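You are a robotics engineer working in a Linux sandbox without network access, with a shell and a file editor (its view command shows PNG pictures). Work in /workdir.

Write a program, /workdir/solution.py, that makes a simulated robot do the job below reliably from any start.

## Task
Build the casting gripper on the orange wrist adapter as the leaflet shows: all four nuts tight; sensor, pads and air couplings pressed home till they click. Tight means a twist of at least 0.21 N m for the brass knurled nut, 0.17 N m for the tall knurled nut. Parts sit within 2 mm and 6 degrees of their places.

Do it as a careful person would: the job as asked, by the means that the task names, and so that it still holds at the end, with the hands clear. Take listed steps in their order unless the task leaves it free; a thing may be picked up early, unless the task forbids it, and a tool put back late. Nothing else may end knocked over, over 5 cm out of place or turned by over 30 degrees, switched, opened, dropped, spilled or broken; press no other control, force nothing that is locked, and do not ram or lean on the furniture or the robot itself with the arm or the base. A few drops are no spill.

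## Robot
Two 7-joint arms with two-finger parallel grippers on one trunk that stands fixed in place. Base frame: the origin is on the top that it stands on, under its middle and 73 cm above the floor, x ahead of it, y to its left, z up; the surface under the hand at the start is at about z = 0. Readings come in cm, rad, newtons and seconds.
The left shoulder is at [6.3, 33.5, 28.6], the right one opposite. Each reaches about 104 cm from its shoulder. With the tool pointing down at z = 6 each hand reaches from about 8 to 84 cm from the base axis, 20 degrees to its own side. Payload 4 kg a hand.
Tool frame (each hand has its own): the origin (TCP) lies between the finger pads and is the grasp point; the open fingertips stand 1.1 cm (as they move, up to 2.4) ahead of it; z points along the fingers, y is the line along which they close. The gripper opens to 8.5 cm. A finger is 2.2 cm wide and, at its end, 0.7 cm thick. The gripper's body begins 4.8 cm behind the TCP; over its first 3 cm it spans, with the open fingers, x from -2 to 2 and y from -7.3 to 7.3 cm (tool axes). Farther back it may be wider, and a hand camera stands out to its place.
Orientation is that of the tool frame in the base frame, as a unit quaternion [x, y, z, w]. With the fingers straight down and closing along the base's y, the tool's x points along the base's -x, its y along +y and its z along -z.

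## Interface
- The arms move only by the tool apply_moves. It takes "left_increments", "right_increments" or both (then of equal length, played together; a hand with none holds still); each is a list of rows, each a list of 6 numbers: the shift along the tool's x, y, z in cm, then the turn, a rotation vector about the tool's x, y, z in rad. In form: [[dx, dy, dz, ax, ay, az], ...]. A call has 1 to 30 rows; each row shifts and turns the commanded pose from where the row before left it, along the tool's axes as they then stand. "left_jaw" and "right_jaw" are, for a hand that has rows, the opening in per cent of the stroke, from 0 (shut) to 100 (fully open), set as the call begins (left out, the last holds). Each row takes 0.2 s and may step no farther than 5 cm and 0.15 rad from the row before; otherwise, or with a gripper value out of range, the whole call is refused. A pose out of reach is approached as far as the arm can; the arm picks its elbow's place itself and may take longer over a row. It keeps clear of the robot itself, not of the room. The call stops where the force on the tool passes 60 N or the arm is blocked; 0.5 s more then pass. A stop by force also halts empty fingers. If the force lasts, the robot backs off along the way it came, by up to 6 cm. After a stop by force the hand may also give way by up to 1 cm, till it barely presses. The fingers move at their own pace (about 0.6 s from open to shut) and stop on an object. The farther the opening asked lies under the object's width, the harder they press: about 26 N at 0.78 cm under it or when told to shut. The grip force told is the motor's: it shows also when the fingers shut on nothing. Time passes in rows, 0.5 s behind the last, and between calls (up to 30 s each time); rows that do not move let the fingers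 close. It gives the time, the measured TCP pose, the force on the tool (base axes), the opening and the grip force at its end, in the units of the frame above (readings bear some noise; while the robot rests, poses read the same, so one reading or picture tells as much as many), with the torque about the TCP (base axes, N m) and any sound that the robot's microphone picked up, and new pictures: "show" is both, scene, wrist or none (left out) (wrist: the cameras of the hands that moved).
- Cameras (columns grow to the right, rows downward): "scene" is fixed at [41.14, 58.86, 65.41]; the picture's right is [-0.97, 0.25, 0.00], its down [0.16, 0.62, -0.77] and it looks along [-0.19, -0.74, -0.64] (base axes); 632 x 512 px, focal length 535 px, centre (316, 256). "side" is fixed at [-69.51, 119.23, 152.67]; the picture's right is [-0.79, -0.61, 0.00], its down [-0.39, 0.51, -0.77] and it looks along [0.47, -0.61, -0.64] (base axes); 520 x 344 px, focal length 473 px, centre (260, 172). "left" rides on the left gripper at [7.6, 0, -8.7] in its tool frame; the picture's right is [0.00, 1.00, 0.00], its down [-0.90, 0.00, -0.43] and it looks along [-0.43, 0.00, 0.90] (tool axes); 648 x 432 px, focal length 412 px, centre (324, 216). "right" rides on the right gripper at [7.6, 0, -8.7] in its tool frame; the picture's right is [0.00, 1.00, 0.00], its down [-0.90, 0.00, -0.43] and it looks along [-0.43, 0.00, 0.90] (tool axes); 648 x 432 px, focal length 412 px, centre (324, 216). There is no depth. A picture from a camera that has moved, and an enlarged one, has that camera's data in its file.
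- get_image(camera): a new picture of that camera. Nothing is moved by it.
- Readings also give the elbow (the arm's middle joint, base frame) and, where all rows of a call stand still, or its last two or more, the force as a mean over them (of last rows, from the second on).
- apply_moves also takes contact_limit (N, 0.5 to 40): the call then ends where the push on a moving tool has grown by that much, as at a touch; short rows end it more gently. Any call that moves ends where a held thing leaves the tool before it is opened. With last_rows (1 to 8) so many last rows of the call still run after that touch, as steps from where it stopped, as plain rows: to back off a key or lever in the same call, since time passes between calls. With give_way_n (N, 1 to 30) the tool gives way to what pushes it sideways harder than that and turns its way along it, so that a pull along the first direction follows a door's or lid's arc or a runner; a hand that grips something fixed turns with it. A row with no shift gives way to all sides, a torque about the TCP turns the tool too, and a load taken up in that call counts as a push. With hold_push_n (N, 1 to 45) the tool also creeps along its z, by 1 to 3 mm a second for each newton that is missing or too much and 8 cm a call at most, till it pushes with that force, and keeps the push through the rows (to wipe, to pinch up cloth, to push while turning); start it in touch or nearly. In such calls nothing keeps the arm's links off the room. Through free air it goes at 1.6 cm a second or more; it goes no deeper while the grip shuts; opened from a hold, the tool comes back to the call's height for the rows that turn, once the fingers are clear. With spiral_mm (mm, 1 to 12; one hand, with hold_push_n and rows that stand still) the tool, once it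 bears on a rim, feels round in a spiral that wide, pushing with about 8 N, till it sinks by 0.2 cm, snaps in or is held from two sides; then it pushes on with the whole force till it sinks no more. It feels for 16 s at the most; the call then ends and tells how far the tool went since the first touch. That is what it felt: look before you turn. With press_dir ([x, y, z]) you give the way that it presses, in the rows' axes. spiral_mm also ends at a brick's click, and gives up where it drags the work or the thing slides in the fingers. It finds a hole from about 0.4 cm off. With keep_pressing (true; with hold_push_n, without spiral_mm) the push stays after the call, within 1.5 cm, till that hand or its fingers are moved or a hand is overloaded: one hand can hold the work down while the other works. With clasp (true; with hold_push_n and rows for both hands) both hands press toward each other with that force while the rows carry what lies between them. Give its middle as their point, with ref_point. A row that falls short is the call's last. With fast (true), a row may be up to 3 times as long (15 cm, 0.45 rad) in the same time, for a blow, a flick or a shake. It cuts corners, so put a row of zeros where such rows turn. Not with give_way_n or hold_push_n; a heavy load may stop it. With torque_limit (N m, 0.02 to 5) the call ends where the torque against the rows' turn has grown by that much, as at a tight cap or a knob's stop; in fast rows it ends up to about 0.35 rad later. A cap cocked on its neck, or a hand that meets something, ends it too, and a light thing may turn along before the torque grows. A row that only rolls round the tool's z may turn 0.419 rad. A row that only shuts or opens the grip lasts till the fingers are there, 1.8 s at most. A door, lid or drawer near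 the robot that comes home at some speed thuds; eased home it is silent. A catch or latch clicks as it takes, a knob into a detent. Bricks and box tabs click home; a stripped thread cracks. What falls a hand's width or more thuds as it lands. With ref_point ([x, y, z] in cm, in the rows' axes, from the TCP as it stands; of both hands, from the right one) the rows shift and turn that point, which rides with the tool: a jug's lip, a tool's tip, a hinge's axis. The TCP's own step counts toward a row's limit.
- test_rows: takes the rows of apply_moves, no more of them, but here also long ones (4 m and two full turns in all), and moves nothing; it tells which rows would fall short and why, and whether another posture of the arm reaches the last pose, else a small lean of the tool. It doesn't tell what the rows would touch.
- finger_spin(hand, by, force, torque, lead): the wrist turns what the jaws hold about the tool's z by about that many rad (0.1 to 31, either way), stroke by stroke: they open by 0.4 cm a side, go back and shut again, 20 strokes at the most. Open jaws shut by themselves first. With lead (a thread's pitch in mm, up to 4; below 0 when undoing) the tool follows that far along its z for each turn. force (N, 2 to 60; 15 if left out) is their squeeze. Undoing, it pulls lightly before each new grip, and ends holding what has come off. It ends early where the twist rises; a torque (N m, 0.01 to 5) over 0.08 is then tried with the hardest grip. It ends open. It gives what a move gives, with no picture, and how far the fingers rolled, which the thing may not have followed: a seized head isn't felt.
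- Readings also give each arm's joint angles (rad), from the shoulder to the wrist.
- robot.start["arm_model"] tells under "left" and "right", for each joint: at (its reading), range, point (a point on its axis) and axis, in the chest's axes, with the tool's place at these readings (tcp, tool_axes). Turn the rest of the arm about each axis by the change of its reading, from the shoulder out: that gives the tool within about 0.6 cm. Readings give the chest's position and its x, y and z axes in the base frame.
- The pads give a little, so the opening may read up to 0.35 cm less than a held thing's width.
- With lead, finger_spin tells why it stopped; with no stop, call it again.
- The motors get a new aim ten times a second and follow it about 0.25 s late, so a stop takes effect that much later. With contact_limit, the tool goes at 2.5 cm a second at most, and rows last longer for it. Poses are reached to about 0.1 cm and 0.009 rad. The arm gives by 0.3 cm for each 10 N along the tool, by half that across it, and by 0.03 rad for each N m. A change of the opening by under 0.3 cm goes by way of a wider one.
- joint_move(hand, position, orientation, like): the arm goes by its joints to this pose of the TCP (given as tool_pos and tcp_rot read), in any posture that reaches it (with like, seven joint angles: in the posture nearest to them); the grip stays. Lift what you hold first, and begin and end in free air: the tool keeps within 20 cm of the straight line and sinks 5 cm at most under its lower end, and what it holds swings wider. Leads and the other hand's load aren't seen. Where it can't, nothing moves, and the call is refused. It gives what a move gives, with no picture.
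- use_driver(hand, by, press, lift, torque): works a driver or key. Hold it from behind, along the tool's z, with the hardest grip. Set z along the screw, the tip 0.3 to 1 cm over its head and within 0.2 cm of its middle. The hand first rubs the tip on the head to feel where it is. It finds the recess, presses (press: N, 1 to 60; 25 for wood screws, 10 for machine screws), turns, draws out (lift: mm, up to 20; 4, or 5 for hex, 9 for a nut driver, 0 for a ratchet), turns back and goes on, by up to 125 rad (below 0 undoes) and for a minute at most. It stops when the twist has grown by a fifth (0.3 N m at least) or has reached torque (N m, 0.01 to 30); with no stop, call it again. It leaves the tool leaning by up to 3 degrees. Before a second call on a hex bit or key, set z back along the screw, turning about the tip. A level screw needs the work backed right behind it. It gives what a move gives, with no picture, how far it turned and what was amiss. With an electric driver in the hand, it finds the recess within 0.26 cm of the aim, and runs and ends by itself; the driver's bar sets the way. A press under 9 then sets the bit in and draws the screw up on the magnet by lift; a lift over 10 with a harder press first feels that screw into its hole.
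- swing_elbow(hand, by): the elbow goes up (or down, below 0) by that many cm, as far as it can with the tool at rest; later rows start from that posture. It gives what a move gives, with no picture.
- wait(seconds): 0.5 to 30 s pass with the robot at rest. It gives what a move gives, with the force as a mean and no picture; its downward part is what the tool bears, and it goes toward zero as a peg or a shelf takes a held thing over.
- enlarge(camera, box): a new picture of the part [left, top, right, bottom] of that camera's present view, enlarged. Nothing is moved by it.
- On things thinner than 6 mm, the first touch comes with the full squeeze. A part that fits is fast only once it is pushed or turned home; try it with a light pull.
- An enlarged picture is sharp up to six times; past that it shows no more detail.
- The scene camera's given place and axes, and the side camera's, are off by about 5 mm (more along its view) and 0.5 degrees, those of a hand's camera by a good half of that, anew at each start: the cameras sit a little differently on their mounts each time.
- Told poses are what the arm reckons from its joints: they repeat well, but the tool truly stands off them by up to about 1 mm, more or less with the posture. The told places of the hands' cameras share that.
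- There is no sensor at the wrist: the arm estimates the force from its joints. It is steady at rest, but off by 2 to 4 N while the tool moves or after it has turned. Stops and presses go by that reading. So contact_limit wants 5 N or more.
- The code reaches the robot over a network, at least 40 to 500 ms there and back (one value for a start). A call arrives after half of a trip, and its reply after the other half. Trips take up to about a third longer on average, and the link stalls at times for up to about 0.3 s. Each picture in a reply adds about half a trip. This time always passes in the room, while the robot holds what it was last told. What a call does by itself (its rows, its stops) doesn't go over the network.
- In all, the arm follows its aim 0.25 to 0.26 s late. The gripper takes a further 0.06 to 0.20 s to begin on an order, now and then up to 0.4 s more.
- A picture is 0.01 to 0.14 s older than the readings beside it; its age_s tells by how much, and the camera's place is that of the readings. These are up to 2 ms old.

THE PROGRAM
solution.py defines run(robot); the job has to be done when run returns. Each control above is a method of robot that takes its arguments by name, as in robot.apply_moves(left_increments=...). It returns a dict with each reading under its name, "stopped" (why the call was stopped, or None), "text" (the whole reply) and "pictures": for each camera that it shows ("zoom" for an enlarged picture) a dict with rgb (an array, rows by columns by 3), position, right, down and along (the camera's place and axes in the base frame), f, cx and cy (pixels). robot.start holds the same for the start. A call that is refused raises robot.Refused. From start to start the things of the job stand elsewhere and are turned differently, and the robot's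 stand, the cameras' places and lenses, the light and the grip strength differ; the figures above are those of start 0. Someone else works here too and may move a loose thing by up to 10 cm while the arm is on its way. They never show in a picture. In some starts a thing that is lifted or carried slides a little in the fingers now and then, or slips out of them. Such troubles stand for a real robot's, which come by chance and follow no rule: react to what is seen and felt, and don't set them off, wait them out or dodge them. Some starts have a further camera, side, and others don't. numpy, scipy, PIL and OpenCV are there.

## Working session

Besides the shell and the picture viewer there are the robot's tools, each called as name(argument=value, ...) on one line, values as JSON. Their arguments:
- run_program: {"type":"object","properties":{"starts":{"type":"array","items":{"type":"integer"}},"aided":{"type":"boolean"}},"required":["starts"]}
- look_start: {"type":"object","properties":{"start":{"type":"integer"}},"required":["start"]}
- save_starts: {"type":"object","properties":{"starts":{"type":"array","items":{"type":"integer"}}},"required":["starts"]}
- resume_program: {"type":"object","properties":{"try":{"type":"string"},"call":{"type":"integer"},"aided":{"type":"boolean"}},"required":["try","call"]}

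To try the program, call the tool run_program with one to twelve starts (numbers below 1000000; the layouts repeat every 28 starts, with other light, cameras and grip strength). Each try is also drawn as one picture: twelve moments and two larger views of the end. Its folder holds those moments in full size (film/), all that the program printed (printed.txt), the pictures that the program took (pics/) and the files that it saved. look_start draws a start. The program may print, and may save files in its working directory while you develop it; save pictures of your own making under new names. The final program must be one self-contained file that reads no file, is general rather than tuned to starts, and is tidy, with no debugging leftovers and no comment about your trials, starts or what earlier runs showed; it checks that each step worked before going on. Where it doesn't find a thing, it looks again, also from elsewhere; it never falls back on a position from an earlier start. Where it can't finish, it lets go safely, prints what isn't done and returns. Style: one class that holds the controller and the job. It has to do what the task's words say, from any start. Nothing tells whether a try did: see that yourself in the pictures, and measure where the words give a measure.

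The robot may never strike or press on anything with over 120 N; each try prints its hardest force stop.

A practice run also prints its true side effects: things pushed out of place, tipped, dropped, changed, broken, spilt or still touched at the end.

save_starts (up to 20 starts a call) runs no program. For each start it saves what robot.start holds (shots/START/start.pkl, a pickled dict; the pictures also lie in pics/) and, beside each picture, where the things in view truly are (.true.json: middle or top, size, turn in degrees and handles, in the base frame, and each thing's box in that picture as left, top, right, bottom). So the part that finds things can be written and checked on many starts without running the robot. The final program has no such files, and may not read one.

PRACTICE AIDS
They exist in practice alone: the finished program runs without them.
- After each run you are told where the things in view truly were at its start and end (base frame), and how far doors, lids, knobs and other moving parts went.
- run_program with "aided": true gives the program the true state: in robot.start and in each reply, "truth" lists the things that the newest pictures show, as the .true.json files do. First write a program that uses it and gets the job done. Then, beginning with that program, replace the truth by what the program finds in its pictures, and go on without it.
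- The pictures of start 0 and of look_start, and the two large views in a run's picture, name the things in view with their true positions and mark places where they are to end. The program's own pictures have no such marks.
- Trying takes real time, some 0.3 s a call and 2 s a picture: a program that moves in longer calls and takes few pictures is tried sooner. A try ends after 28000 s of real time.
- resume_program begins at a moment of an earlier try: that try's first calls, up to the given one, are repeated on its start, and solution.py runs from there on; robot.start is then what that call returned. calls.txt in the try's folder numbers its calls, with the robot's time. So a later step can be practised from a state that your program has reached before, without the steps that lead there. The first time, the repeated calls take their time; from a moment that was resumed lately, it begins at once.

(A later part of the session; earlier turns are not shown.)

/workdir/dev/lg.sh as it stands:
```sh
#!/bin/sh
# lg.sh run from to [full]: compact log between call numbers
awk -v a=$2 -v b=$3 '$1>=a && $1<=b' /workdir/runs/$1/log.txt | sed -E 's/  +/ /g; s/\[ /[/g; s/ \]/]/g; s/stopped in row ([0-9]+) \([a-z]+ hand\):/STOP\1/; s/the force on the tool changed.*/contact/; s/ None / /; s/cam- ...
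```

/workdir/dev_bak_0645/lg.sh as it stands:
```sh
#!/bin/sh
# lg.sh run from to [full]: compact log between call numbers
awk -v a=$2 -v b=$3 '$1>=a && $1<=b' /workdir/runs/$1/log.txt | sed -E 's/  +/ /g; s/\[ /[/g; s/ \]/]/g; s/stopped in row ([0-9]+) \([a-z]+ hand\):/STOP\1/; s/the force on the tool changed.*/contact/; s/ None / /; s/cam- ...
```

```bash
cd /workdir/dev; cat p7_survey.py p8_plan.py
```

```text
    # ------------------------------------------------------------ learning where things are

    def locate_adapter(self):
        between = np.mean([self.tool(hand)[1, 3] for hand in HANDS])
        seen = orange_place([make_view(picture) for picture in self.robot.start["pictures"].values()])
        for place in [seen] * (seen is not None) + [np.array([33, between + y, 0]) for y in (0, 20, -20, 40)]:
            place = np.array([np.clip(place[0], 28, 36), place[1], 0])
            view = self.go_and_look(HANDS, [(viewpoint(place, a, 1.5, 46), 0) for a in np.arange(8) * np.pi / 4])
            frame = view and find_adapter(view)
            if frame is not None:
                self.adapter = thing(ADAPTER, pose(frame[:3, 3] * [1, 1, 0], axes_from(EZ, frame[:3, 0])))
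                self.fitted, self.loose, corner = [self.adapter], [], pose(self.adapter.frame[:3, 3])
                self.room[1:] = [thing(shape, corner) for shape in (WALLS, NEIGHBOUR, CABINET)]
                self.furniture = [thing(LEAFLET_ZONE, corner @ pose((11, 0, 0), LEAFLET_LEAN))]
                return view
        raise RuntimeError("the adapter is nowhere to be seen")

    def adapter_views(self, hand):
        """Three close views of the adapter, with the camera on as different sides of the hand as the arm allows."""
        target, views = carry(self.adapter.frame, (-1, 0, BAR)), []
        inward = np.arctan2(*(self.arms[hand].shoulder - target)[1::-1])
        options = np.array(list(itertools.product(np.arange(-8, 8) * np.pi / 8, (0.8, 1.0, 1.2, 1.5, 1.9, 2.2), (20, 25, 32, 42))))
        tools = np.array([viewpoint(target, inward + azimuth, elevation, distance) for azimuth, elevation, distance in options])
        for side in np.array([-1.5, 0, 1.5]) * (-1 if self.joints(hand)[6] > 0 else 1):
            costs = np.abs(options - (side, 1.2, 0)) @ (10, 6, 0.5)
            for view in views:
                costs += [40 * max(0.8 - apart(tool, view.tool)[1], 0) for tool in tools]
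            views += filter(None, [self.go_and_look([hand], list(zip(tools, costs)))])
        return views

    def overhead_view(self, hands, x, y, distance):
        """A view straight down on a place given in the adapter's frame."""
        target = carry(self.adapter.frame, (x, y, 0))
        return self.go_and_look(hands, [(viewpoint(target, a + b, elevation, distance), 12 * abs(b) + 12 * abs(elevation - 1.5))
                                        for a in (-np.pi / 2, np.pi / 2) for b in (0, -0.4, 0.4) for elevation in (1.2, 1.5, 1.8)])

    def overhead_views(self, hand, x):
        """Views down on the hand's share of the table."""
        stations = [y for y in STATIONS if (self.adapter.frame[1, 3] * 1.3 + y > 0) == (hand == "left")]
        return list(filter(None, (self.overhead_view([hand], x, y, 45) for y in stations[::1 if hand == "left" else -1])))

    def survey(self):
        """Finds the adapter, learns the cameras' errors from it, and finds the boards, the leaflet and the parts."""
        for hand in HANDS:
            self.set_posture(hand)
        views = [self.locate_adapter()]
        for hand in (views[0].hand, OTHER[views[0].hand]):
            views += self.adapter_views(hand) + self.overhead_views(hand, -7)
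        self.adapter.frame = calibrate(ADAPTER, self.adapter.frame, views, self.errors, np.geomspace(2.4, 0.06, 28))
        self.furniture = find_furniture(views, self.adapter)
        self.take_stock(views)
        return True

    def missing(self):
        """The kinds of which fewer parts are known than the steps need."""
        known = [t.kind for t in self.fitted + self.loose + list(filter(None, self.held.values()))]
        needed = [step.kind for step in self.steps]
        return [kind for kind in KINDS if known.count(kind) < needed.count(kind)]

    def close_view(self, place, size, earlier, slope=1.05):
        """A view of a place, past the things around it and from another side than the earlier views."""
        probes = place + np.array([[0, 0, -0.8], *(0.3 * size * heading(a) - 0.5 * EZ for a in np.arange(6) * np.pi / 3)])
        options = list(itertools.product(np.arange(12) * np.pi / 6, (0.5, 0.8, 1.05, 1.3, 1.55), (0, 6, 14)))
        tools = np.array([viewpoint(place, azimuth, elevation, 13 + 1.5 * size + far) for azimuth, elevation, far in options])
        eyes = (tools @ CAMERA)[:, :3, 3]
        costs = np.array([6 * abs(elevation - slope) + far / 2 for _, elevation, far in options])
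        for item in self.scenery():
            blocked = hidden(item.shape, local(item.frame, np.tile(probes, (len(eyes), 1))), local(item.frame, eyes.repeat(len(probes), 0)))
            costs += 30 * blocked.reshape(len(eyes), -1).mean(axis=1)
        for view in earlier:
            costs += 30 * np.maximum(0.7 - angle(eyes - place, view.camera[:3, 3] - place), 0)
        return self.go_and_look(HANDS, list(zip(tools, costs)), place, size)

    def side_views(self, place, size, count):
        views = []
        for _ in range(count):
            views += filter(None, [self.close_view(place, size, views)])
        return views

    def examine(self, spot, kinds, far, least_views=1):
        """Looks closely at a spot, from further sides while in doubt, and notes the part that lies there; tells whether one does."""
        size, things, close, parts = 15 if kinds == ["body"] else 6, self.scenery(), [], []
        on_top = spot is not None and spot[2] > 4
        while spot is not None and len(close) < 3:
            view = self.close_view(spot, size, close)
            if view and kinds == ["body"]:
                spot = blue_spot([view], things, self.adapter, on_top)
            if not view or spot is None:
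                break
            close = close + [view]
            parts = ranked([*guesses(view, spot, kinds, things, 3.2 + size / 15, on_top), *parts], close, showing(far, spot, things, 3), things)
            score = parts[0].score if parts else 0
            spot = middle_of(parts[0]) if score > SURE else spot
            rivals = [part for part in parts[1:] if part.score > score - 2 and np.linalg.norm(middle_of(part) - spot) < 2.5]
            plain = score > 2 * SURE and is_level(parts[0]) and not rivals
            if len(close) >= least_views and (plain or score < 1 or (score > SURE and len(close) > 1)):
                break
        found = [part for part in parts[:1] if part.score > SURE and not any(alike(part, known) for known in self.loose + self.fitted)]
        self.loose += found
        return bool(found)

    def take_stock(self, views, least_views=1, near=None):
        """Examines what the views show on the table beside the known things, from near a place on, till no part is missing."""
        for view in views:
            view.doubt = 0.35
        if "body" in self.missing():
            self.examine(blue_spot(views, self.scenery(), self.adapter, False), ["body"], views, least_views)
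        kinds, visited = sorted({step.kind for step in self.steps if not step.part} - {"body"}), []
        for least in (0.3, 0.22, 0.14):
            spots = busy_spots(views, self.scenery(), self.adapter) if set(kinds) & set(self.missing()) else []
            spots = [spot for strength, spot in spots if strength > least][:20]
            while spots and set(kinds) & set(self.missing()):
                spot = spots.pop(0 if near is None else np.argmin(cdist(spots, [near])))
                explained = gap_to_place(spot, self.loose + self.room[1:] + self.furniture[-1:]) < 0.8
                if not explained and all(np.linalg.norm(spot - seen) > 1.5 for seen in visited):
                    if self.examine(spot, kinds, views, least_views) and gap_to_place(spot, self.loose[-1:]) > 1.5:
                        self.examine(spot, kinds, views, least_views)
                    visited.append(spot)
                    near = near if self.last_seen else spot

    def search_gripper(self, kind, near):
        """Looks for a part on the gripper and under it, beginning near a place."""
        if kind == "body":
            views = self.side_views(carry(self.adapter.frame, BAR * EZ), 14, 3)
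            self.examine(blue_spot(views, self.scenery(), self.adapter, True), [kind], views, 2)
            return
        places = carry(self.adapter.frame, [(-6, 0, 0), *((0, y, 0) for y in (-10.5, -3.5, 3.5, 10.5))])
        places = np.array(sorted(places, key=lambda place: np.linalg.norm(place - near)))
        tops = places + np.outer(ground_level(places + 20 * EZ, self.fitted), EZ)
        for spot in [*tops, *(place for place in places if gap_to_place(place + 2 * EZ, self.fitted) > 0)]:
            if kind in self.missing():
                self.examine(spot + 1.3 * EZ, [kind], [], 2)

    def search(self, kind):
        """Looks for a missing part where it was last seen, about the gripper, and all over the table."""
        place = self.last_seen.get(kind)
        ways = [lambda x=x: self.take_stock([view for hand in HANDS for view in self.overhead_views(hand, x)], 2, place) for x in (-14, 2)]
        near = place is not None and gap_to_place([*place[:2], BAR], [self.adapter]) < FAR
        ways.insert(0 if near else 1, lambda: self.search_gripper(kind, place if near else middle_of(self.adapter)))
        if place is not None:
            ways.insert(0, lambda: self.take_stock(self.side_views(place * [1, 1, 0], 18, 2), near=place))
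        for way in ways:
            if kind in self.missing():
                way()
        if kind not in self.missing():
            self.last_seen.pop(kind, None)

    def find_lost(self):
        for kind in list(self.last_seen):
            self.search(kind)

    def confirm(self, part, view):
        """Brings a loose part's pose up to date from a new view; a part that has left its place is noted as missing."""
        things = self.scenery(without=part)
        seen = judged(part, [view], [], things)
        if seen.score < SURE / 2 or np.linalg.norm(middle_of(seen) - middle_of(part)) > 0.8:
            self.lose(part)
            raise RuntimeError(f"the {part.kind} is no longer where it was")
        for earlier in part.views:
            earlier.doubt = 0.2
        vars(part).update(vars(ranked(variants(part, things), part.views[-2:] + [view], [], things)[0]))
        part.frame = fit(part.shape, part.frame, [view], (0.3, 0.2, 0.12, 0.08), LEVEL, nearby(part, things))

    def lose(self, part):
        self.loose = [t for t in self.loose if t is not part]
        self.last_seen[part.kind] = middle_of(part)

    # ------------------------------------------------------------ planning how to take a part

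    def seat(self, step):
        """The pose in which a step's part is to end."""
        if step.host is None:
            return self.adapter.frame @ step.seat
        host = self.steps[step.host]
        return (host.part.frame if host.part else self.seat(host)) @ step.seat

    def step_for(self, part):
        """The last step that uses a part of this kind."""
        return [step for step in self.steps if step.kind == part.kind][-1]

    def things_at(self, step, part):
        """What will stand around a part when its step comes."""
        before = [s for s in self.steps[:step.number] if not s.part]
        gone = {s.kind for s in before} - {step.kind}
        return (self.room + self.furniture + self.fitted + [t for t in self.loose if t is not part and t.kind not in gone]
                + [thing(SHAPES[s.kind], self.seat(s), s.kind) for s in before])

    def takes(self, hand, part, grips, things):
        """The ways in which a hand can take a part with one of the grips, the cheapest first."""
        if not grips:
            return
        tools = part.frame @ np.array([grip.tool for grip in grips])
        widths, openings, costs = np.array([(grip.width, grip.opening, grip.cost) for grip in grips]).T
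        gaps, joints = self.room_at(hand, tools, widths, things)
        costs += strain(joints) / 3 + self.effort(hand, joints) / 2
        for share in (0, 0.15, 0.4, 1):
            live = np.flatnonzero(gaps > TOUCHING)
            if len(live):
                stops = [tool + share * (standoff(tool) - tool) for tool in tools[live]]
                gaps[live] = np.minimum(gaps[live], self.room_at(hand, stops, openings[live], things + [part])[0] - share ** 2)
        costs += 20 * np.maximum(0.6 - gaps, 0)
        for index in sorted(np.flatnonzero(gaps > TOUCHING), key=lambda i: costs[i])[:30]:
            way = way_out(part, grips[index], things)
            if way and self.room_at(hand, way, widths[index], [])[0].min() > 0:
                yield Record(hand=hand, part=part, grip=grips[index], cost=costs[index], gap=gaps[index], place=None)

    def seat_choices(self, hand, step, tools_on_part, things):
        """For each pose of the tool on a part, the cost of fitting it so (inf where it can't be), and its pose in the seat."""
        kind, frames = KINDS[step.kind], self.seat(step) @ symmetries(step.kind)
        released = pose(kind.entered * (step.kind == "ring") * EZ) @ frames
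        tools = (released @ np.array(tools_on_part)[:, None]).reshape(-1, 4, 4)
        hovers = pose((kind.rim + HOVER) * EZ) @ tools
        (gaps, joints), (above, _) = (self.room_at(hand, t, kind.width + 0.8, things) for t in (tools, hovers))
        if step.kind != "body":
            uprights = [pose(hover[:3, 3] + 3 * EZ, axes_from(-EZ, hover[:3, 0])) for hover in hovers]
            above[postures(self.arms[hand], uprights)[1] < 0.08] = -FAR
        costs = strain(joints) + 8 * np.maximum(1.2 - gaps, 0) + self.effort(hand, joints) / 2
        rims, eyes = np.tile(frames[0, :3, 3] + (kind.rim + 0.05) * EZ, (len(tools), 1)), (hovers @ CAMERA)[:, :3, 3]
        costs += 8 * np.any([hidden(t.shape, local(t.frame, rims), local(t.frame, eyes)) for t in things], axis=0)
        costs = np.where((gaps > 0.02) & (above > 1), costs, np.inf).reshape(len(tools_on_part), -1)
        return costs.min(axis=1), frames[costs.argmin(axis=1)]

    def seating_grips(self, step, part):
        """For each hand, the grips with which it can bring a part into its seat, with the cost of that added."""
        grips, found = fitting_grips(step.kind), {}
        plains = {id(grip.plain): grip.plain for grip in grips}
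        for hand in HANDS:
            costs = dict(zip(plains, self.seat_choices(hand, step, list(plains.values()), self.things_at(step, part))[0]))
            found[hand] = [Record(**{**vars(grip), "cost": grip.cost + costs[id(grip.plain)]})
                           for grip in grips if costs[id(grip.plain)] < np.inf]
        return found

    def fitting_plan(self, part, step, grips=None):
        """The best way to take a part so that it can go straight into its seat, or None."""
        if part.kind == "ring" and part.frame[2, 2] < 0:
            part.frame = part.frame @ pose(2 * part.shape.middle, turn(np.pi * EX))
        if tilt_of(part) > 0.55:
            return None
        grips = grips or self.seating_grips(step, part)
        plans = [next(self.takes(hand, part, grips[hand], self.things_at(step, part)), None) for hand in HANDS]
        return min(filter(None, plans), key=lambda plan: plan.cost, default=None)

    def free_places(self, hand, part, grip, things):
        """Poses on the table in which the hand can leave a part that it holds so, the handiest first."""
        spots = carry(self.adapter.frame, list(itertools.product(np.arange(-26, 16, 3), np.arange(-46, 46, 3), [0])))
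        standing = [t for t in things if t.shape is not TABLE]
        probes = np.column_stack([spots + EZ, np.zeros(len(spots))])[:, None]
        room = np.minimum(gap_to_things(probes, standing), gap_to_balls(probes, MAST) - 8)
        reach = np.linalg.norm((spots - self.arms[hand].shoulder)[:, :2], axis=1)
        costs = (np.linalg.norm(spots - middle_of(part), axis=1) + np.linalg.norm(spots - self.adapter.frame[:3, 3], axis=1)) / 15
        costs += 2 * (FAR - room) + np.maximum(np.abs(reach - 42) - 12, 0) / 2
        order = [i for i in np.argsort(costs) if room[i] > 4 and spots[i, 0] > 8]
        rest = shifted(grip.rest, -carry(grip.rest, part.shape.middle) * [1, 1, 0])
        for some in (order[k:k + 25] for k in range(0, len(order), 25)):
            frames = np.array([pose(spots[i], turn(a * EZ)) @ rest for i in some for a in np.arange(12) * np.pi / 6])
            gaps, joints = self.room_at(hand, frames @ grip.tool, grip.opening, standing)
            above = np.minimum(*(self.room_at(hand, tools, grip.opening, things)[0] for tools in
                                 (pose(STANDOFF * EZ) @ frames @ grip.tool, [standoff(tool) for tool in frames @ grip.tool])))
            around = gap_to_things(placed(frames, part_balls(part.shape)), standing)
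            worth = costs[some].repeat(12) + strain(joints) + self.effort(hand, joints) / 2
            yield from (frames[i] for i in np.argsort(worth) if gaps[i] > 1.2 and above[i] > 1.2 and around[i] > 2.5)

    def moving_plan(self, part, things, counts=(2500, 12000), may_lie=True):
        """The best way to set a part down where it can be taken for fitting, or at least be set upright from; or None."""
        step = self.step_for(part)
        seating = self.seating_grips(step, part)

        def leads_on(place, upright, most):
            there, part.frame = part.frame, rocked_upright(part.shape, place)
            onward = self.fitting_plan(part, step, seating) if upright else self.moving_plan(part, things, (1500,), False)
            part.frame = there
            return onward and onward.gap > TOUCHING + 0.05 and onward.cost < most

        for (count, most), upright in itertools.product(zip(counts * any(seating.values()), (40, np.inf)), (True, False)[:1 + may_lie]):
            grips = moving_grips(part, upright, count, self.random)
            plans = [plan for hand in HANDS for plan in itertools.islice(self.takes(hand, part, grips, things), 3)]
            for plan in sorted(plans, key=lambda plan: plan.cost):
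                places = itertools.islice(self.free_places(plan.hand, part, plan.grip, things), 0, 60 if may_lie else 1, 7)
                plan.place = next((place for place in places if not may_lie or leads_on(place, upright, most)), None)
                if plan.place is not None:
                    return plan
        return None

    def unblocking_plan(self, part):
        """A way to take one of a part's loose neighbours away from it, or None."""
        keep_off = thing(make_shape(rod(14, -1, 0.1, "others"), spacing=4), pose(middle_of(part) * [1, 1, 0]))
        neighbours = [other for other in nearby(part, self.loose, 5.9) if other is not part]
        for other in sorted(neighbours, key=lambda t: gap_to_place(middle_of(part), [t])):
            plan = self.moving_plan(other, self.things(without=other) + [keep_off], (2500,))
            if plan:
                return plan
        return None

    def dragging_plan(self, part):
        """A way to drag a part that no grip reaches into the open, with the shut fingertips on its top; or None."""
        things, shares = self.things(without=part), np.array([0.15, 0.4, 1])
        ways = [5 * heading(a) for a in np.arange(16) * np.pi / 8]
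        room = [gap_to_things(placed([shifted(part.frame, share * way + 0.3 * EZ) for share in shares], part_balls(part.shape)), things[1:])
                for way in ways]
        way, grips = ways[np.argmax(np.dot(room, 1 / shares))], dragging_grips(part, 400, self.random)
        for plan in sorted((plan for hand in HANDS for plan in self.takes(hand, part, grips, things)), key=lambda plan: plan.cost):
            passed = [shifted(part.frame, share * way - 0.3 * EZ) @ plan.grip.tool for share in shares]
            if self.room_at(plan.hand, passed, 0, things)[0].min() > 0:
                plan.place = shifted(part.frame, way)
                return plan
        return None

    def plan_for(self, step):
        """What to do next toward a step: fit one of its parts, set one upright or in reach, or clear the way to one."""
        parts = [part for part in self.loose if part.kind == step.kind]
        for planner in (lambda part: self.fitting_plan(part, step), lambda part: self.moving_plan(part, self.things(without=part)),
                        self.unblocking_plan, self.dragging_plan):
            plans = list(filter(None, map(planner, parts)))
            if plans:
                return min(plans, key=lambda plan: plan.cost + 20 * (plan.part.score < 1.5 * SURE))
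        raise RuntimeError(f"no hand can take the {step.kind}")

    def early_plan(self, part):
        """A way to move a part now, if the growing gripper would hem it in; else None."""
        step = self.step_for(part)
        if step.number < 2 or not nearby(part, [self.adapter], 5.9):
            return None
        later = self.fitting_plan(part, step)
        if later and later.gap > 0.25:
            return None
        plan = self.moving_plan(part, self.things(without=part))
        if plan or later or self.moving_plan(part, self.things_at(step, part)):
            return plan
        return self.unblocking_plan(part) or self.dragging_plan(part)
```

```bash
cd /workdir/dev; cat p2_parts.py; sed -n 1,133p p4_space.py; cat w1.py | head -80; cat t_x.py; cat mk.sh
```

```text
# ---------------------------------------------------------------- the things of the job

def bore(radius, bottom, top, x=0.0, y=0.0, flare=0.0):
    ends = [(radius + flare, bottom - 0.005), (radius + flare, top + 0.005)]
    return turned([ends[0], *[(radius, bottom + flare), (radius, top - flare)] * bool(flare), ends[1]], None, x, y)


def coupling_shape(colour):
    return make_shape(rod(0.61, 0, 1.02, "metal", bevel=(0.12, 0)), rod(0.84, 1.02, 1.87, "metal"), rod(0.87, 1.87, 3.02, colour),
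                      rod(0.7, 3.02, 3.33, colour), bore(0.4, 2.8, 3.33))


PLATE, BAR, STUD, PORT, FLANGE, JAW = 0.83, 5.2, 11.8, np.array([-5.6, 3.2]), 0.68, 4.2
ADAPTER = make_shape(
    block((-7.45, 7.45), (-8.45, 8.45), (0, PLATE), "orange"), rod(5.6, PLATE, 3.2, "orange", bevel=(0, 0.3)),
    rod(4.5, 3.2, 3.84, "metal"), block((-3, 3), (-13.8, 13.8), (3.84, BAR), "metal"), bore(1.31, BAR - 0.6, BAR),
    block((-7.98, -3), (-5.47, 5.47), (3.3, BAR), "black"),
    *(piece for side, colour in ((1, "blue"), (-1, "red")) for piece in (
        rod(0.29, BAR, 7.25, "metal", 0, side * STUD), rod(1.32, BAR - 0.5, BAR + 0.004, colour, *PORT * [1, side]),
        bore(0.63, BAR - 1.1, BAR + 0.004, *PORT * [1, side]),
        *(rod(0.57, PLATE, 1.1, "metal", x, side * 7) for x in (-6, 6)))), spacing=0.35)
TABLE = make_shape(block((-100, 200), (-200, 200), (-50, 0), "table"), spacing=4)
WALLS = make_shape(block((37, 90), (-200, 200), (0, 200), "wall"), block((-100, 90), (-99, -60.2), (0, 200), "wall"), spacing=4)
NEIGHBOUR = make_shape(block((-18, 14), (47.5, 200), (0, 6.5), "others"), block((14, 90), (64, 200), (0, 27), "others"), spacing=4)
CABINET = make_shape(block((-150, -45), (-100, -15), (-50, 25), "others"), spacing=4)
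CLUTTER = make_shape(block((-100, 200), (-200, 200), (-50, 5.5), "others"), spacing=4)
HALO = make_shape(block((-9, 5), (-15, 15), (-20, 4.5), "others"), spacing=4)
LEAFLET = make_shape(block((0, 25), (-22.2, 22.2), (0, 29.7), "paper"), spacing=4)
LEAFLET_FACE = make_shape(block((0, 0.02), (-21, 21), (0, 29.7), "paper"), spacing=0.2)
LEAFLET_ZONE = make_shape(block((0, 25), (-38, 38), (0, 30), "paper"), spacing=4)
LEAFLET_LEAN = turn(0.47 * EY)
BOARD = make_shape(block((-12, 12), (-7.5, 7.5), (0, 1.5), "board"), spacing=0.3)
SHAPES = {
    "ring": make_shape(rod(1.24, 0, 1.24, "brass", bevel=(0.1, 0.1)), bore(0.79, 0, 1.24, flare=0.1)),
    "body": make_shape(
        block((-2, 2), (-13, 13), (0, FLANGE), "blue"), block((-2.2, 2.2), (-8, 8), (FLANGE, 3.4), "blue"),
        rod(1.16, 2.9, 3.404, "yellow"), bore(0.62, 2.4, 3.404), bore(1.3, 0, 0.65),
        *(piece for side in (1, -1) for piece in (
            bore(0.33, 0, FLANGE, 0, side * STUD), block((-1.39, 1.39), sorted((side * 1.83, side * 7.78)), (3.4, JAW), "metal"),
            rod(0.29, JAW, 4.96, "metal", 0, side * 4.6), rod(0.29, JAW, 6.4, "metal", 0, side * 6.4))), spacing=0.3),
    "brass nut": make_shape(rod(0.71, 0, 0.75, "brass"), rod(1.36, 0.75, 1.98, "brass"), bore(0.38, 0, 1.98)),
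    "sensor": make_shape(rod(0.59, 0, 1.05, "metal", bevel=(0.1, 0)), rod(0.73, 1.05, 2.8, "yellow", bevel=(0, 0.15))),
    "finger": make_shape(block((0, 5.8), (-1.2, 1.2), (0, 0.8), "metal"), block((0, 1.8), (-1.2, 1.2), (0.8, 3.5), "metal"),
                         rod(0.4, 3.5, 4.4, "metal", 0.9, bevel=(0, 0.1)), bore(0.34, 0, 0.8, 2.9), bore(0.34, 0, 0.8, 4.7)),
    "tall nut": make_shape(rod(0.71, 0, 2.52, "black"), rod(1.21, 2.52, 3.75, "black"), bore(0.38, 0, 3.75)),
    "pad": make_shape(rod(1.1, 0, 1, "seam"), turned([(1.1, 1), (1.1, 1.6), (0.7, 2.1)], "white"), bore(0.44, 0, 1)),
    "blue coupling": coupling_shape("blue"),
    "red coupling": coupling_shape("red"),
}

# How a part is held: its width between the fingers, the height of its waist, that of the fingertips while it is fitted,
# and the slant from which it surely rocks back upright.
# How it goes in: how high over its place it meets the rim, how high it bears once it has entered, and what makes it fast.
KINDS = {
    "ring": Record(width=2.48, waist=0.62, tip=0.4, rocks=0.3, rim=0.6, entered=0.35, twist=None, clicks=False),
    "body": Record(width=4.4, waist=2.0, tip=1.2, rocks=0.62, rim=2.05, entered=0.7, twist=None, clicks=False),
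    "brass nut": Record(width=2.74, waist=1.38, tip=0.85, rocks=0.13, rim=1.37, entered=0.6, twist=0.21, clicks=False),
    "sensor": Record(width=1.5, waist=1.9, tip=1.3, rocks=0.0, rim=1.0, entered=0.4, twist=None, clicks=True),
    "finger": Record(width=2.4, waist=2.0, tip=0.3, rocks=0.13, rim=2.2, entered=0.0, twist=None, clicks=False),
    "tall nut": Record(width=2.48, waist=3.15, tip=2.7, rocks=0.0, rim=1.4, entered=0.6, twist=0.17, clicks=False),
    "pad": Record(width=2.2, waist=0.8, tip=0.35, rocks=0.26, rim=0.9, entered=0.4, twist=None, clicks=True),
    "blue coupling": Record(width=1.8, waist=2.2, tip=1.7, rocks=0.0, rim=1.0, entered=0.5, twist=None, clicks=True),
    "red coupling": Record(width=1.8, waist=2.2, tip=1.7, rocks=0.0, rim=1.0, entered=0.5, twist=None, clicks=True),
}
THREAD_PITCH = 0.1
FREE_RUN = 35.0
ROLL_STEP = 0.24
ROUNDS = 16
SETBACKS = (RuntimeError, ValueError, LookupError, ArithmeticError, AttributeError, TypeError, cv2.error)


def leaflet_steps():
    """The parts in the leaflet's order, each with its seat on the adapter (host None) or on the part of an earlier step."""
    steps = [("ring", None, pose((0, 0, BAR - 0.6))), ("body", None, pose((0, 0, BAR))),
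             *(("brass nut", None, pose((0, side * STUD, BAR + FLANGE))) for side in (1, -1)),
             ("sensor", 1, pose((0, 0, 2.4))),
             *(("finger", 1, pose((0, side * 1.7, JAW), turn(side * np.pi / 2 * EZ))) for side in (1, -1)),
             *(("tall nut", 1, pose((0, side * 6.4, JAW + 0.8))) for side in (1, -1)),
             *(("pad", finger, pose((0.9, 0, 3.5))) for finger in (5, 6)),
             ("blue coupling", None, pose((*PORT, BAR - 1))), ("red coupling", None, pose((*PORT * [1, -1], BAR - 1)))]
    return [Record(number=k, kind=kind, host=host, seat=seat, part=None, resumed=0)
            for k, (kind, host, seat) in enumerate(steps)]


# ---------------------------------------------------------------- free space

CAMERA = pose((7.63, 0, -8.68), axes_from((-0.43, 0, 0.903), EY))
WIDE_OPEN = 8.5
FAR = 6.0
SELF_GAP = 1.5
MOST_SAG = 5.0
MOST_TWIST = 1.4


def tool_by_camera(camera, tool, error):
    """The tool's pose from its camera's told pose, which is the steadier reading.

    Learns on the way how the two readings differ: by a bias in the base frame, and by the camera's place on the hand.
    """
    error.pairs.append((np.hstack([np.eye(3), tool[:3, :3]]), (camera @ inverse(CAMERA) - tool)[:3, 3]))
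    rates, differences = (np.concatenate(column) for column in zip(*error.pairs))
    error.bias, place = np.linalg.solve(rates.T @ rates + np.diag([0.02] * 3 + [0.25] * 3), rates.T @ differences).reshape(2, 3)
    return shifted(camera @ inverse(shifted(CAMERA, place)), error.offset)


def fingertip(opening):
    """How far the fingertips stand ahead of the TCP."""
    return np.sqrt(5.7 ** 2 - (opening / 2 - 0.6) ** 2) - 3.3


def balls(start, end, radius, count):
    """A row of balls: (x, y, z, radius) for each."""
    return np.column_stack([np.linspace(start, end, count), np.full(count, radius)])


@functools.lru_cache(maxsize=None)
def hand_balls(opening):
    """Balls that fill the hand, in the tool frame; all but the fingers' have a margin added."""
    y, z = opening / 2, fingertip(opening)
    knuckle = np.array([0, 6.1 - 0.05 * (4.25 - y) ** 2, -8.3 + 0.42 * (4.25 - y)])
    finger = np.vstack([*(balls((x, y + 0.35, z - 0.35), (x, y + 0.35, z - 3.4), 0.36, 6) for x in (-0.76, 0, 0.76)),
                        balls((0, y + 0.8, z - 1.35), (0, y + 0.8, z - 3.3), 0.78, 4),
                        *(balls((x, y + 2.1, z - 4.6), knuckle + x * EX, 1.1, 4) for x in (-0.5, 0.5)),
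                        *(balls((x, y + 0.7, z - 4.6), (x, 1.4, -8), 1.0, 4) for x in (-1.1, 1.1))])
    return np.vstack([finger, finger * [1, -1, 1, 1], balls((0, -1.6, -7.3), (0, 1.6, -7.3), 2.7, 3),
                      balls((0, 0, -11.5), (0, 0, -27), 5.0, 5), balls((8.1, -0.6, -9.5), (8.1, 0.6, -9.5), 2.6, 2),
                      balls((-4.3, 0, -9.2), (-4.3, 0, -11.2), 2.7, 2), balls((6.3, -3.2, -15.7), (6.3, 3.2, -15.7), 2.9, 3)])


@functools.lru_cache(maxsize=None)
def finger_screen(opening):
    """The fingers as they block the hand camera's view, in the tool frame."""
    y, z = opening / 2, fingertip(opening)
    return make_shape(*(block((-x, x), sorted((side * (y + near), side * (y + far))), (z - back, z - front), "hand")
                        for side in (1, -1) for x, near, far, back, front in
                        ((1.2, -0.05, 0.8, 4, -0.1), (1.0, 0.5, 1.75, 4, 0.5), (2.1, -0.4, 4.2, 9, 3.4))), spacing=4)


def placed(frames, group):
    """The balls of a group for each of the frames that carry it."""
    frames = np.asarray(frames)
    centres = group[..., :3] @ frames[:, :3, :3].transpose(0, 2, 1) + frames[:, None, :3, 3]
    return np.dstack([centres, np.broadcast_to(group[..., 3], centres.shape[:2])])


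def hands_at(tools, openings):
    return placed(tools, np.array([hand_balls(round(max(o, 0), 1)) for o in np.broadcast_to(openings, len(tools))]))


def part_balls(shape):
    points = shape.points[::len(shape.points) // 70 + 1]
    return np.column_stack([points, np.zeros(len(points))])


def link_balls(arm, joints):
    """Balls along the upper arm and the forearm, six each, for rows of joint angles."""
    shoulder, elbow, wrist = forward(arm, joints)[1][:, 1::2].transpose(1, 0, 2)
    centres = np.concatenate([np.linspace(shoulder, elbow, 7)[1:], np.linspace(elbow, wrist, 7)[1:]]).transpose(1, 0, 2)
    radii = [5.5, 5.5, 5.5, 5.5, 6.0, 6.8, 6.0, 5.0, 5.0, 5.0, 5.3, 5.8]
    return np.dstack([centres, np.broadcast_to(radii, centres.shape[:2])])


def column_balls(arm):
    """The part of an arm that stays where it is."""
    return np.vstack([balls(arm.shoulder * [1, 1, 0], arm.shoulder - 9 * EZ, 5.2, 7), [[*arm.shoulder, 7.0]]])


MAST = np.vstack([balls((0, 0, 1), (0, 0, 5), 5.2, 3), balls((0, 0, 10), (-12, 0, 70), 2.4, 25),
                  *(balls((-10, y, 9.4), (6, y, 9.4), 1.9, 9) for y in (-1.4, 1.4))])


def lowest(groups):
    return (groups[..., 2] - groups[..., 3]).min(axis=-1)


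def gap_to_balls(groups, others):
    """For each group of balls, how far it stays from the others."""
    distances = cdist(groups[..., :3].reshape(-1, 3), others[:, :3]) - others[:, 3]
    return (distances.min(axis=1).reshape(groups.shape[:2]) - groups[..., 3]).min(axis=1)


def gap_to_things(groups, things):
    """For each group of balls, how far it stays from the things; FAR at the most."""
    centres, radii = groups[..., :3].reshape(-1, 3), groups[..., 3].ravel()
    gaps = np.full(len(centres), FAR)
    low, high = (centres - radii[:, None]).min(axis=0) - FAR, (centres + radii[:, None]).max(axis=0) + FAR
    for item in things:
        middle = middle_of(item)
        if np.linalg.norm(middle - np.clip(middle, low, high)) > item.shape.radius:
            continue
        points = local(item.frame, centres)
        near = np.flatnonzero(np.maximum(item.shape.low - points, points - item.shape.high).max(axis=1) - radii < gaps)
        for solid in item.shape.solids:
            gaps[near] = np.minimum(gaps[near], solid_distance(solid, points[near]) - radii[near])
    return gaps.reshape(groups.shape[:2]).min(axis=1)


def gap_to_place(place, things, radius=0.0):
    return gap_to_things(np.array([[[*place, radius]]]), things)[0]


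def tightness(gaps):
    """What it costs, in seconds, to take a pose in free air with so little room around it."""
    return 8 * np.maximum(2.5 - gaps, 0)


def viewpoint(target, azimuth, elevation, distance):
    """The tool pose whose camera sees the target clear of the fingers, looking toward azimuth and down by elevation."""
    along = heading(azimuth) * np.cos(elevation) - EZ * np.sin(elevation)
    eye = pose(target - distance * along, axes_from(along, heading(azimuth + np.pi / 2)) @ turn(-0.175 * EX))
    return eye @ inverse(CAMERA)


def raised(frame, level):
    return shifted(frame, max(0.0, level - frame[2, 3]) * EZ)


# ================================================================ development wrapper
RESUME = None
ONLY = None
LADDER = {}
TRIALS = ()
DROP = {}


def run(robot):
    import pickle, traceback, os, time, sys, io
    np.set_printoptions(precision=2, suppress=True, linewidth=200)
    G = globals(); here = os.getcwd(); os.makedirs('v', exist_ok=True)
    named = {id(G[k]): k for k in ('ADAPTER', 'TABLE', 'WALLS', 'NEIGHBOUR', 'CABINET', 'CLUTTER', 'LEAFLET', 'LEAFLET_ZONE', 'BOARD')}
    named.update({id(s): 'S:' + k for k, s in SHAPES.items()})
    out = open('log.txt', 'w'); N = Record(calls=0, views=0, depth=0, truth={}, cpu=time.process_time())
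    class P(pickle.Pickler):
        def persistent_id(s, o):
            if id(o) in named: return named[id(o)]
            if o is robot: return 'robot'
            if isinstance(o, Record) and hasattr(o, 'layers') and hasattr(o, 'file'): return ('view', o.file, o.camera.tolist(), o.doubt)
    def load_view(f):
        v = Record(**U(open(f + '.pkl', 'rb')).load()); v.rgb = cv2.imread(f + '.png')[..., ::-1].copy()
        v.layers = [edge_layer(v.rgb, s) for s in (1, 2, 4)]; v.tones = v.layers[0].tones; return v
    class U(pickle.Unpickler):
        def persistent_load(s, k):
            if k == 'robot': return robot
            if isinstance(k, tuple): v = load_view(k[1]); v.camera = np.array(k[2]); v.doubt = k[3]; return v
            return SHAPES[k[2:]] if k.startswith('S:') else G[k]
    def log(*a): print('%4d %6.1f' % (N.calls, J.readings['t']), '  ' * N.depth, *a, file=out, flush=True)
    def short(x):
        if isinstance(x, np.ndarray) and x.shape == (4, 4): return '%s/%s' % (x[:3, 3], np.degrees([angle(x[:3, 2], EZ), np.arctan2(x[1, 0], x[0, 0])]).round(1))
        if isinstance(x, np.ndarray) and x.size > 9: return '[..]'
        if isinstance(x, Record):
            if hasattr(x, 'layers'): return 'v%s' % os.path.basename(x.file)
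            if hasattr(x, 'grip') and hasattr(x, 'gap'): return 'plan(%s %s c%.0f g%.2f tool %s open %.1f place %s)' % (x.hand, short(x.part), x.cost, x.gap, short(x.part.frame @ x.grip.tool), x.grip.opening, short(x.place))
            if hasattr(x, 'number'): return 'step%d:%s' % (x.number, x.kind)
            if hasattr(x, 'shape'): return '%s@%s T%.0f s%.1f' % (x.kind, middle_of(x), np.degrees(tilt_of(x)), getattr(x, 'score', 0))
            return '.'
        if isinstance(x, (list, tuple)): return '[' + ','.join(map(short, x)) + ']' if len(x) < 4 else '[%d]' % len(x)
        if isinstance(x, (float, np.floating)): return '%.2f' % x
        return getattr(x, '__name__', None) or str(x)[:150]
    NAMES = {'ring': 'centring ring', 'body': 'gripper body', 'brass nut': 'brass knurled nut', 'sensor': 'part sensor', 'finger': 'gripper finger', 'tall nut': 'tall knurled nut', 'pad': 'nylon finger pad', 'blue coupling': 'blue air coupling', 'red coupling': 'red air coupling'}
    def versus(kind, frame):
        m = carry(frame, SHAPES[kind].middle); ts = [t for t in J.readings.get('truth') or [] if t['name'] == NAMES[kind]]
        if not ts: return 'no truth'
        t = min(ts, key=lambda t: np.linalg.norm(t['centre'] - m))
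        return 'est-true %s tilt %.1f true %s yaw %.1f true %s' % (m - t['centre'], np.degrees(angle(frame[:3, 2], EZ)), t['tilt'], np.degrees(np.arctan2(frame[1, 0], frame[0, 0])), t['yaw'])
    class Dev(CastingGripperJob):
        def call(s, control, **k):
            r = CastingGripperJob.call(s, control, **k); N.calls += 1
            if r.get('heard'): log('HEARD', r['heard'])
            if r.get('stopped') and 'asked' not in r['stopped']: log('STOPPED', r['stopped'][:120])
            if control in ('swing_elbow', 'joint_move'): log(control, s.joints(k['hand']).round(1), 'sag %.1f' % sag(s.arms[k['hand']], s.joints(k['hand']))[0])
            if control == 'finger_spin': log('spin', r['stopped'], r.get('fingers rolled'), r.get('strokes'), s.joints(k['hand']), s.tool(k['hand'])[:3, 3], 'w', s.width(k['hand']))
            return r
        def play(s, hand, path, opening=None, **k):
            try: r = 'EXC'; r = CastingGripperJob.play(s, hand, path, opening, **k); return r
            finally:
                T, A = s.tool(hand), s.aim(hand)
                log('play', hand[0], len(path), short(opening), {a: short(b) for a, b in k.items()} or '', 'at', T[:3, 3], 'err', T[:3, 3] - A[:3, 3], (1000 * turn_vector(T[:3, :3] @ A[:3, :3].T)).round().astype(int),
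                    'F', np.round(s.readings[hand + '_ft_force']).astype(int), 'Tz', s.readings[hand + '_torque'][2], 'w', s.width(hand), 'q', s.joints(hand).round(1), 'STOP' if r is True else r or '')
        def look(s, hand, target=None, span=None):
            v = CastingGripperJob.look(s, hand, target, span); N.views += 1; v.file = '%s/v/%03d' % (here, N.views)
            cv2.imwrite(v.file + '.png', v.rgb[..., ::-1]); d = {k: x for k, x in vars(v).items() if k not in ('rgb', 'layers', 'tones')}
            d.update(truth=s.readings.get('truth'), things=[thing(t.shape, t.frame, t.kind) for t in s.furniture + s.fitted + s.loose], held=s.held[hand] and thing(s.held[hand].shape, v.tool @ s.held[hand].in_hand, s.held[hand].kind))
            P(open(v.file + '.pkl', 'wb')).dump(d); log('look', hand[0], 'v%03d' % N.views, 'cam-tcp', v.tool[:3, 3] - s.tool(hand)[:3, 3]); return v
        def confirm(s, part, view):
            before = part.frame; CastingGripperJob.confirm(s, part, view); log('moved', short(apart(before, part.frame)), short(part), versus(part.kind, part.frame))
        def measure_hold(s, hand, view):
            p = s.held[hand]; b = p.in_hand; r = CastingGripperJob.measure_hold(s, hand, view)
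            log('in hand change', carry(p.in_hand, p.shape.middle) - carry(b, p.shape.middle), np.degrees(turn_vector(p.in_hand[:3, :3] @ b[:3, :3].T)), 'agree', np.round(agreement(p.shape, view.tool @ p.in_hand, [view]), 1), versus(p.kind, view.tool @ p.in_hand)); return r
        def seen_motion(s, view, step, screens):
            m = CastingGripperJob.seen_motion(s, view, step, screens); f = s.seat(step); log('seat motion', (m @ f)[:3, 3] - f[:3, 3], (1000 * turn_vector(m[:3, :3])).round()); return m
        def seen_in_seat(s, hand, step, seat):
            r = CastingGripperJob.seen_in_seat(s, hand, step, seat); log('seen-seat', r is seat, *([versus(step.kind, r), (r - seat)[:3, 3]] if r is not None else [])); return r
        def lower(s, hand, by, step, force):
            return CastingGripperJob.lower(s, hand, by, step, force)
        def height(s, hand, place):
from rl import *
np.set_printoptions(precision=2,suppress=True,linewidth=180)
J=ck('025_start223',103); step=J.steps[1]; plan=J.plan_for(step); part=plan.part
J.confirm(part,lv('025_start223',36))
w=way_out(part,plan.grip,J.things(without=part)); tool=part.frame@plan.grip.tool
print('223',tool[:3,3],[(x-tool)[:3,3] for x in w], len(part.shape.points), len(part_balls(part.shape)))
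pts=carry(part.frame,part.shape.points); g=shape_gap(ADAPTER,local(J.adapter.frame,pts)); print(g.min(), local(J.adapter.frame,pts)[g<0.1])
print(gap_to_things(placed([part.frame],part_balls(part.shape)),[J.adapter]))
for n,v in ((403,104),(405,105),(407,106)):
    J=ck('025_start215',n); plan=J.plan_for(J.steps[8]); part=plan.part; th=J.things(without=part)
    for k in range(2):
        t=part.frame@plan.grip.tool
        print(n,t[:3,3],'room',postures(J.arms['right'],[t,standoff(t)]),'gap',J.room_at('right',[t],plan.grip.width,th)[0],'way',way_out(part,plan.grip,th) is not None, any(J.takes('right',part,[plan.grip],th)))
        if not k: J.confirm(part,lv('025_start215',v))
#!/bin/sh
# usage: mk.sh [final | dev [checkpoint [last step]]]
cd /workdir/dev; P="p0_head p1_shapes p2_parts p3_vision p4_space p5_find p5b_identify p5c_grasp p6_motion p7_survey p8_plan p9_job"
if [ "$1" = final ]; then ./build.sh $P; else ./build.sh $P w1
[ -n "$2" ] && sed -i "s|^RESUME = None|RESUME = '/workdir/runs/$2.pkl'|" ../solution.py
[ -n "$3" ] && sed -i "s|^ONLY = None|ONLY = $3|" ../solution.py; fi; wc -l ../solution.py
```

```bash
cd /workdir; sed -n 80,200p dev/w1.py; dev/lg.sh 025_start223 100 135 | cut -c1-260 | head -60; cat dev/rl.py
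```

```text
        def height(s, hand, place):
            h = CastingGripperJob.height(s, hand, place); log('off', (s.tool(hand) @ s.held[hand].in_hand)[:3, 3] - place[:3, 3]) if N.last != N.calls else 0; N.last = N.calls; return h
        def examine(s, spot, kinds, far, least_views=1):
            n = len(s.loose); r = CastingGripperJob.examine(s, spot, kinds, far, least_views)
            log('examined', spot, *([short(s.loose[-1]), versus(s.loose[-1].kind, s.loose[-1].frame)] if len(s.loose) > n else ['nothing'])); return r
        def tighten(s, hand, step, seat):
            if step.number != LADDER.get(int(here.split('start')[-1])): return CastingGripperJob.tighten(s, hand, step, seat)
            kind = KINDS[step.kind]
            for tq in (0.07, 0.12, 0.17, 0.21, 0.26, 0.32, 0.42, 0.55, 0.7, 0.9, 1.2):
                s.move(hand, s.nut_grip(hand, step, seat), kind.width + 0.7, step=1.0)
                r = s.call("finger_spin", hand=hand, by=16 if tq < .1 else 3, force=15, torque=tq, lead=1.0)
                s.aims[hand], s.openings[hand] = s.told(hand), s.width(hand)
                s.call('get_image', camera=hand); log('LADDER', tq, r['stopped'], r.get('fingers rolled'), r.get('strokes'), versus(step.kind, seat), r['text'][:400].replace('\n', ' ') if tq == .21 else '')
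                if 'crack' in s.sounds: break
            return True
        def fit_part(s, hand, step):
            if step.kind not in TRIALS: return CastingGripperJob.fit_part(s, hand, step)
            G['trials'](s, hand, step, log, versus, NAMES)
        def insert(s, hand, step):
            roll = DROP.pop(int(here.split('start')[-1]), None) if step.kind == 'body' else None
            if roll:
                part = s.held[hand]; grip = Record(tool=inverse(part.in_hand), opening=6, rest=pose(9 * EZ, turn(roll * EY)))
                place = next(s.free_places(hand, part, grip, s.things())); log('DROP at', short(place))
                s.travel(hand, shifted(place, 4 * EZ) @ grip.tool); s.move(hand, place @ grip.tool)
                part.frame = place; s.release(hand, 8); s.lose(part); s.withdraw(hand); raise RuntimeError('dropped on purpose')
            return CastingGripperJob.insert(s, hand, step)
        def survey(s):
            if not RESUME: CastingGripperJob.survey(s); log('adapter', short(s.adapter.frame), 'missing', s.missing())
            return True
        def persist(s, work, *a):
            if (a and a[0].part) or (work.__name__ == 'clear_adapter' and s.steps[0].part): return
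            if a and ONLY is not None and a[0].number > ONLY: raise KeyboardInterrupt
            CastingGripperJob.persist(s, work, *a)
    N.last = -1
    def checkpoint(name):
        J.readings.pop('pictures', None); P(open('%s/ck%04d.pkl' % (here, N.calls), 'wb')).dump(vars(J))
    def traced(name):
        f = getattr(Dev, name)
        def g(s, *a, **k):
            if name in ('advance', 'clear_adapter', 'recover'): checkpoint(name)
            log('>', name, *map(short, a)); N.depth += 1; c = time.process_time()
            try: r = f(s, *a, **k)
            except RuntimeError as e: N.depth -= 1; log('!', name, e); raise
            except Exception: N.depth -= 1; log('CRASH', name, traceback.format_exc()[-900:]); raise
            N.depth -= 1
            if r is not None and name not in ('advance',): log('<', name, short(r), 'cpu %.0f' % (time.process_time() - c))
            return r
        g.__name__ = name; setattr(Dev, name, g)
    for name in TRACED: traced(name)
    if robot.start['t'] > 0:
        J = Dev.__new__(Dev); vars(J).update(U(open(RESUME, 'rb')).load()); J.readings.update(robot.start); N.calls = int(RESUME[-8:-4])
    else:
        J = Dev(robot)
    try:
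        J.build()
    except (Exception, KeyboardInterrupt):
        log(traceback.format_exc()); print(traceback.format_exc()[-300:])
    print('t %.0f calls %d cpu %.0f' % (J.readings['t'], N.calls, time.process_time() - N.cpu))


TRACED = ('survey', 'advance', 'clear_adapter', 'recover', 'take', 'put_down', 'put_aside', 'drag', 'insert', 'enter', 'feel_for_seat', 'press_home', 'run_down', 'tighten', 'roll_room',
          'search', 'search_gripper', 'resume', 'work_in', 'dip_over_ring', 'take_stock', 'plan_for', 'make_way', 'set_posture', 'stand_clear')
 100 262.4 play r 1 0 {cl'15'} at [35.79 -33.07 9.33] F [-1 1 0] w 0.0 
 101 264.9 play r 16 {cl'12'} at [35.83 -33.06 8.25] F [1 0 3] w 0.0 STOP
 101 264.9 < press_home True 
 103 266.4 look r v035 
 103 266.4 seen-seat True est-true [0.05 0.02 0.02] tilt 0.0 true 0 yaw -30.0 true 65.0 [0. 0. 0.]
 103 266.4 > advance step1:body
 103 266.4 < plan_for plan(right body@[25.61 -35.34 3.24] T2 s86.5 c21 g0.56 tool [25.2 -40.64 3.63]/[156.1 -95.6] open 5.8 place [9.85 -63.98 0.]/[0. -150.]) cpu 3
 105 274.8 look r v036 
 105 274.8 moved [0.06,0.00] body@[25.6 -35.28 3.26] T3 s49.6 est-true [0. 0.12 -0.04] tilt 2.6 true 3 yaw 175.4 true 85.0
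 106 276.7 play r 1 {cl'15'} at [25.15 -43.93 11.13] F [0 0 0] w 5.83 
 107 280.7 play r 2 {cl'9'} at [25.13 -40.56 3.62] F [-4 0 -1] w 5.83 
 109 284.0 play r 11 {cl'20'} at [25.14 -40.57 3.61] F [0 0 0] w 4.41 STOP
 109 284.0 ! take the body caught on something
 109 284.0 ! advance the body caught on something
 109 284.0 > recover
 110 285.2 STOPPED STOP3 the force on the tool passed its limit at 74 N (the readings are from after the stop); th
 111 286.1 play r 4 at [25.17 -40.6 4.14] F [0 0 15] w 4.41 EXC
 111 286.1 > put_aside right
 111 286.1 > put_down right [9.85 -63.98 0.]/[0. -150.]
 112 287.4 STOPPED STOP2 the force on the tool passed its limit at 64 N (the readings are from after the stop); th
 113 288.2 play r 10 at [25.19 -40.53 4.36] F [3 2 23] w 4.41 EXC
 113 288.2 ! put_down the right arm was held up (STOP2 the force on the tool passed its limit at 64 N (the readings are from after the stop); the commanded pose is now the measured one)
 113 288.2 ! put_aside the right arm was held up (STOP2 the force on the tool passed its limit at 64 N (the readings are from after the stop); the commanded pose is now the measured one)
 113 288.2 ! recover the right arm was held up (STOP2 the force on the tool passed its limit at 64 N (the readings are from after the stop); the commanded pose is now the measured one)
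 113 288.2 > recover
 114 289.4 STOPPED STOP3 the force on the tool passed its limit at 60 N (the readings are from after the stop); th
 115 290.3 play r 4 at [25.13 -40.47 3.9] F [2 3 26] w 4.41 EXC
 115 290.3 > put_aside right
 115 290.3 > put_down right [9.85 -63.98 0.]/[0. -150.]
 116 291.7 STOPPED STOP3 the force on the tool passed its limit at 60 N (the readings are from after the stop); th
 117 292.8 play r 8 at [25.12 -41.47 3.79] F [-8 -20 2] w 4.41 EXC
 117 292.8 ! put_down the right arm was held up (STOP3 the force on the tool passed its limit at 60 N (the readings are from after the stop); the commanded pose is now the measured one)
 117 292.8 ! put_aside the right arm was held up (STOP3 the force on the tool passed its limit at 60 N (the readings are from after the stop); the commanded pose is now the measured one)
 117 292.8 ! recover the right arm was held up (STOP3 the force on the tool passed its limit at 60 N (the readings are from after the stop); the commanded pose is now the measured one)
 117 292.8 > recover
 118 293.9 STOPPED STOP3 the force on the tool passed its limit at 60 N (the readings are from after the stop); th
 119 294.7 play r 4 at [25.13 -41.29 4.2] F [-4 -9 17] w 4.41 EXC
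 119 294.7 > put_aside right
 119 294.7 > put_down right [9.85 -63.98 0.]/[0. -150.]
 120 296.0 STOPPED STOP2 the force on the tool passed its limit at 60 N (the readings are from after the stop); th
 121 296.8 play r 10 at [25.12 -41.27 4.22] F [-4 -10 14] w 4.41 EXC
 121 296.8 ! put_down the right arm was held up (STOP2 the force on the tool passed its limit at 60 N (the readings are from after the stop); the commanded pose is now the measured one)
 121 296.8 ! put_aside the right arm was held up (STOP2 the force on the tool passed its limit at 60 N (the readings are from after the stop); the commanded pose is now the measured one)
 121 296.8 ! recover the right arm was held up (STOP2 the force on the tool passed its limit at 60 N (the readings are from after the stop); the commanded pose is now the measured one)
 121 296.8 > recover
 122 298.0 STOPPED STOP3 the force on the tool passed its limit at 60 N (the readings are from after the stop); th
 123 298.8 play r 4 at [25.13 -41.08 4.32] F [0 -7 22] w 4.41 EXC
 123 298.8 > put_aside right
 123 298.8 > put_down right [9.85 -63.98 0.]/[0. -150.]
 124 300.1 STOPPED STOP2 the force on the tool passed its limit at 60 N (the readings are from after the stop); th
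 125 300.9 play r 10 at [25.15 -40.92 4.41] F [1 -4 22] w 4.41 EXC
 125 300.9 ! put_down the right arm was held up (STOP2 the force on the tool passed its limit at 60 N (the readings are from after the stop); the commanded pose is now the measured one)
 125 300.9 ! put_aside the right arm was held up (STOP2 the force on the tool passed its limit at 60 N (the readings are from after the stop); the commanded pose is now the measured one)
 125 300.9 ! recover the right arm was held up (STOP2 the force on the tool passed its limit at 60 N (the readings are from after the stop); the commanded pose is now the measured one)
 125 300.9 > recover
 126 302.1 STOPPED STOP3 the force on the tool passed its limit at 60 N (the readings are from after the stop); th
 127 302.9 play r 4 at [25.17 -40.85 4.47] F [1 -5 23] w 4.41 EXC
 127 302.9 > put_aside right
 127 302.9 > put_down right [9.85 -63.98 0.]/[0. -150.]
 128 304.2 STOPPED STOP2 the force on the tool passed its limit at 60 N (the readings are from after the stop); th
# loads saved views and checkpoints of dev runs
import os; os.environ['OMP_NUM_THREADS']=os.environ['OPENBLAS_NUM_THREADS']='1'
import sys; sys.path.insert(0,'/workdir/dev')
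from devlib import *
g=load(*'p0_head p1_shapes p2_parts p3_vision p4_space p5_find p5b_identify p5c_grasp p6_motion p7_survey p8_plan p9_job'.split()); globals().update(g)
class U(pickle.Unpickler):
    def persistent_load(s,k):
        if k=='robot': return None
        if isinstance(k,tuple): v=lv(k[1]); v.camera=np.array(k[2]); v.doubt=k[3]; return v
        return SHAPES[k[2:]] if k.startswith('S:') else g[k]
def lv(f,n=None):
    if n is not None: f='/workdir/runs/%s/v/%03d'%(f,n)
    v=Record(**U(open(f+'.pkl','rb')).load()); v.rgb=cv2.imread(f+'.png')[...,::-1].copy()
    v.layers=[edge_layer(v.rgb,s) for s in (1,2,4)]; v.tones=v.layers[0].tones; return v
def ck(run,n):
    J=CastingGripperJob.__new__(CastingGripperJob); vars(J).update(U(open('/workdir/runs/%s/ck%04d.pkl'%(run,n),'rb')).load()); return J
def show(views,name,cols=2,scale=1,over=True):
    ims=[]
    for v in views:
        items=[(t.shape,t.frame) for t in v.things+[v.held]*bool(v.held)] if over else []
        im=overlay(g,v,items,scale); cv2.putText(im,os.path.basename(v.file),(5,18),0,.6,(255,255,0),2); ims.append(cv2.resize(im,(648*scale,432*scale)))
    while len(ims)%cols: ims.append(ims[0]*0)
    cv2.imwrite('/workdir/pics/'+name+'.png',np.vstack([np.hstack(ims[i:i+cols]) for i in range(0,len(ims),cols)])[...,::-1])
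if __name__=='__main__':
    a=sys.argv; show([lv(a[1],int(n)) for n in a[3:]],a[2],cols=min(2,len(a)-3) if len(a)<9 else 3,over=not a[2].startswith('raw'))
```

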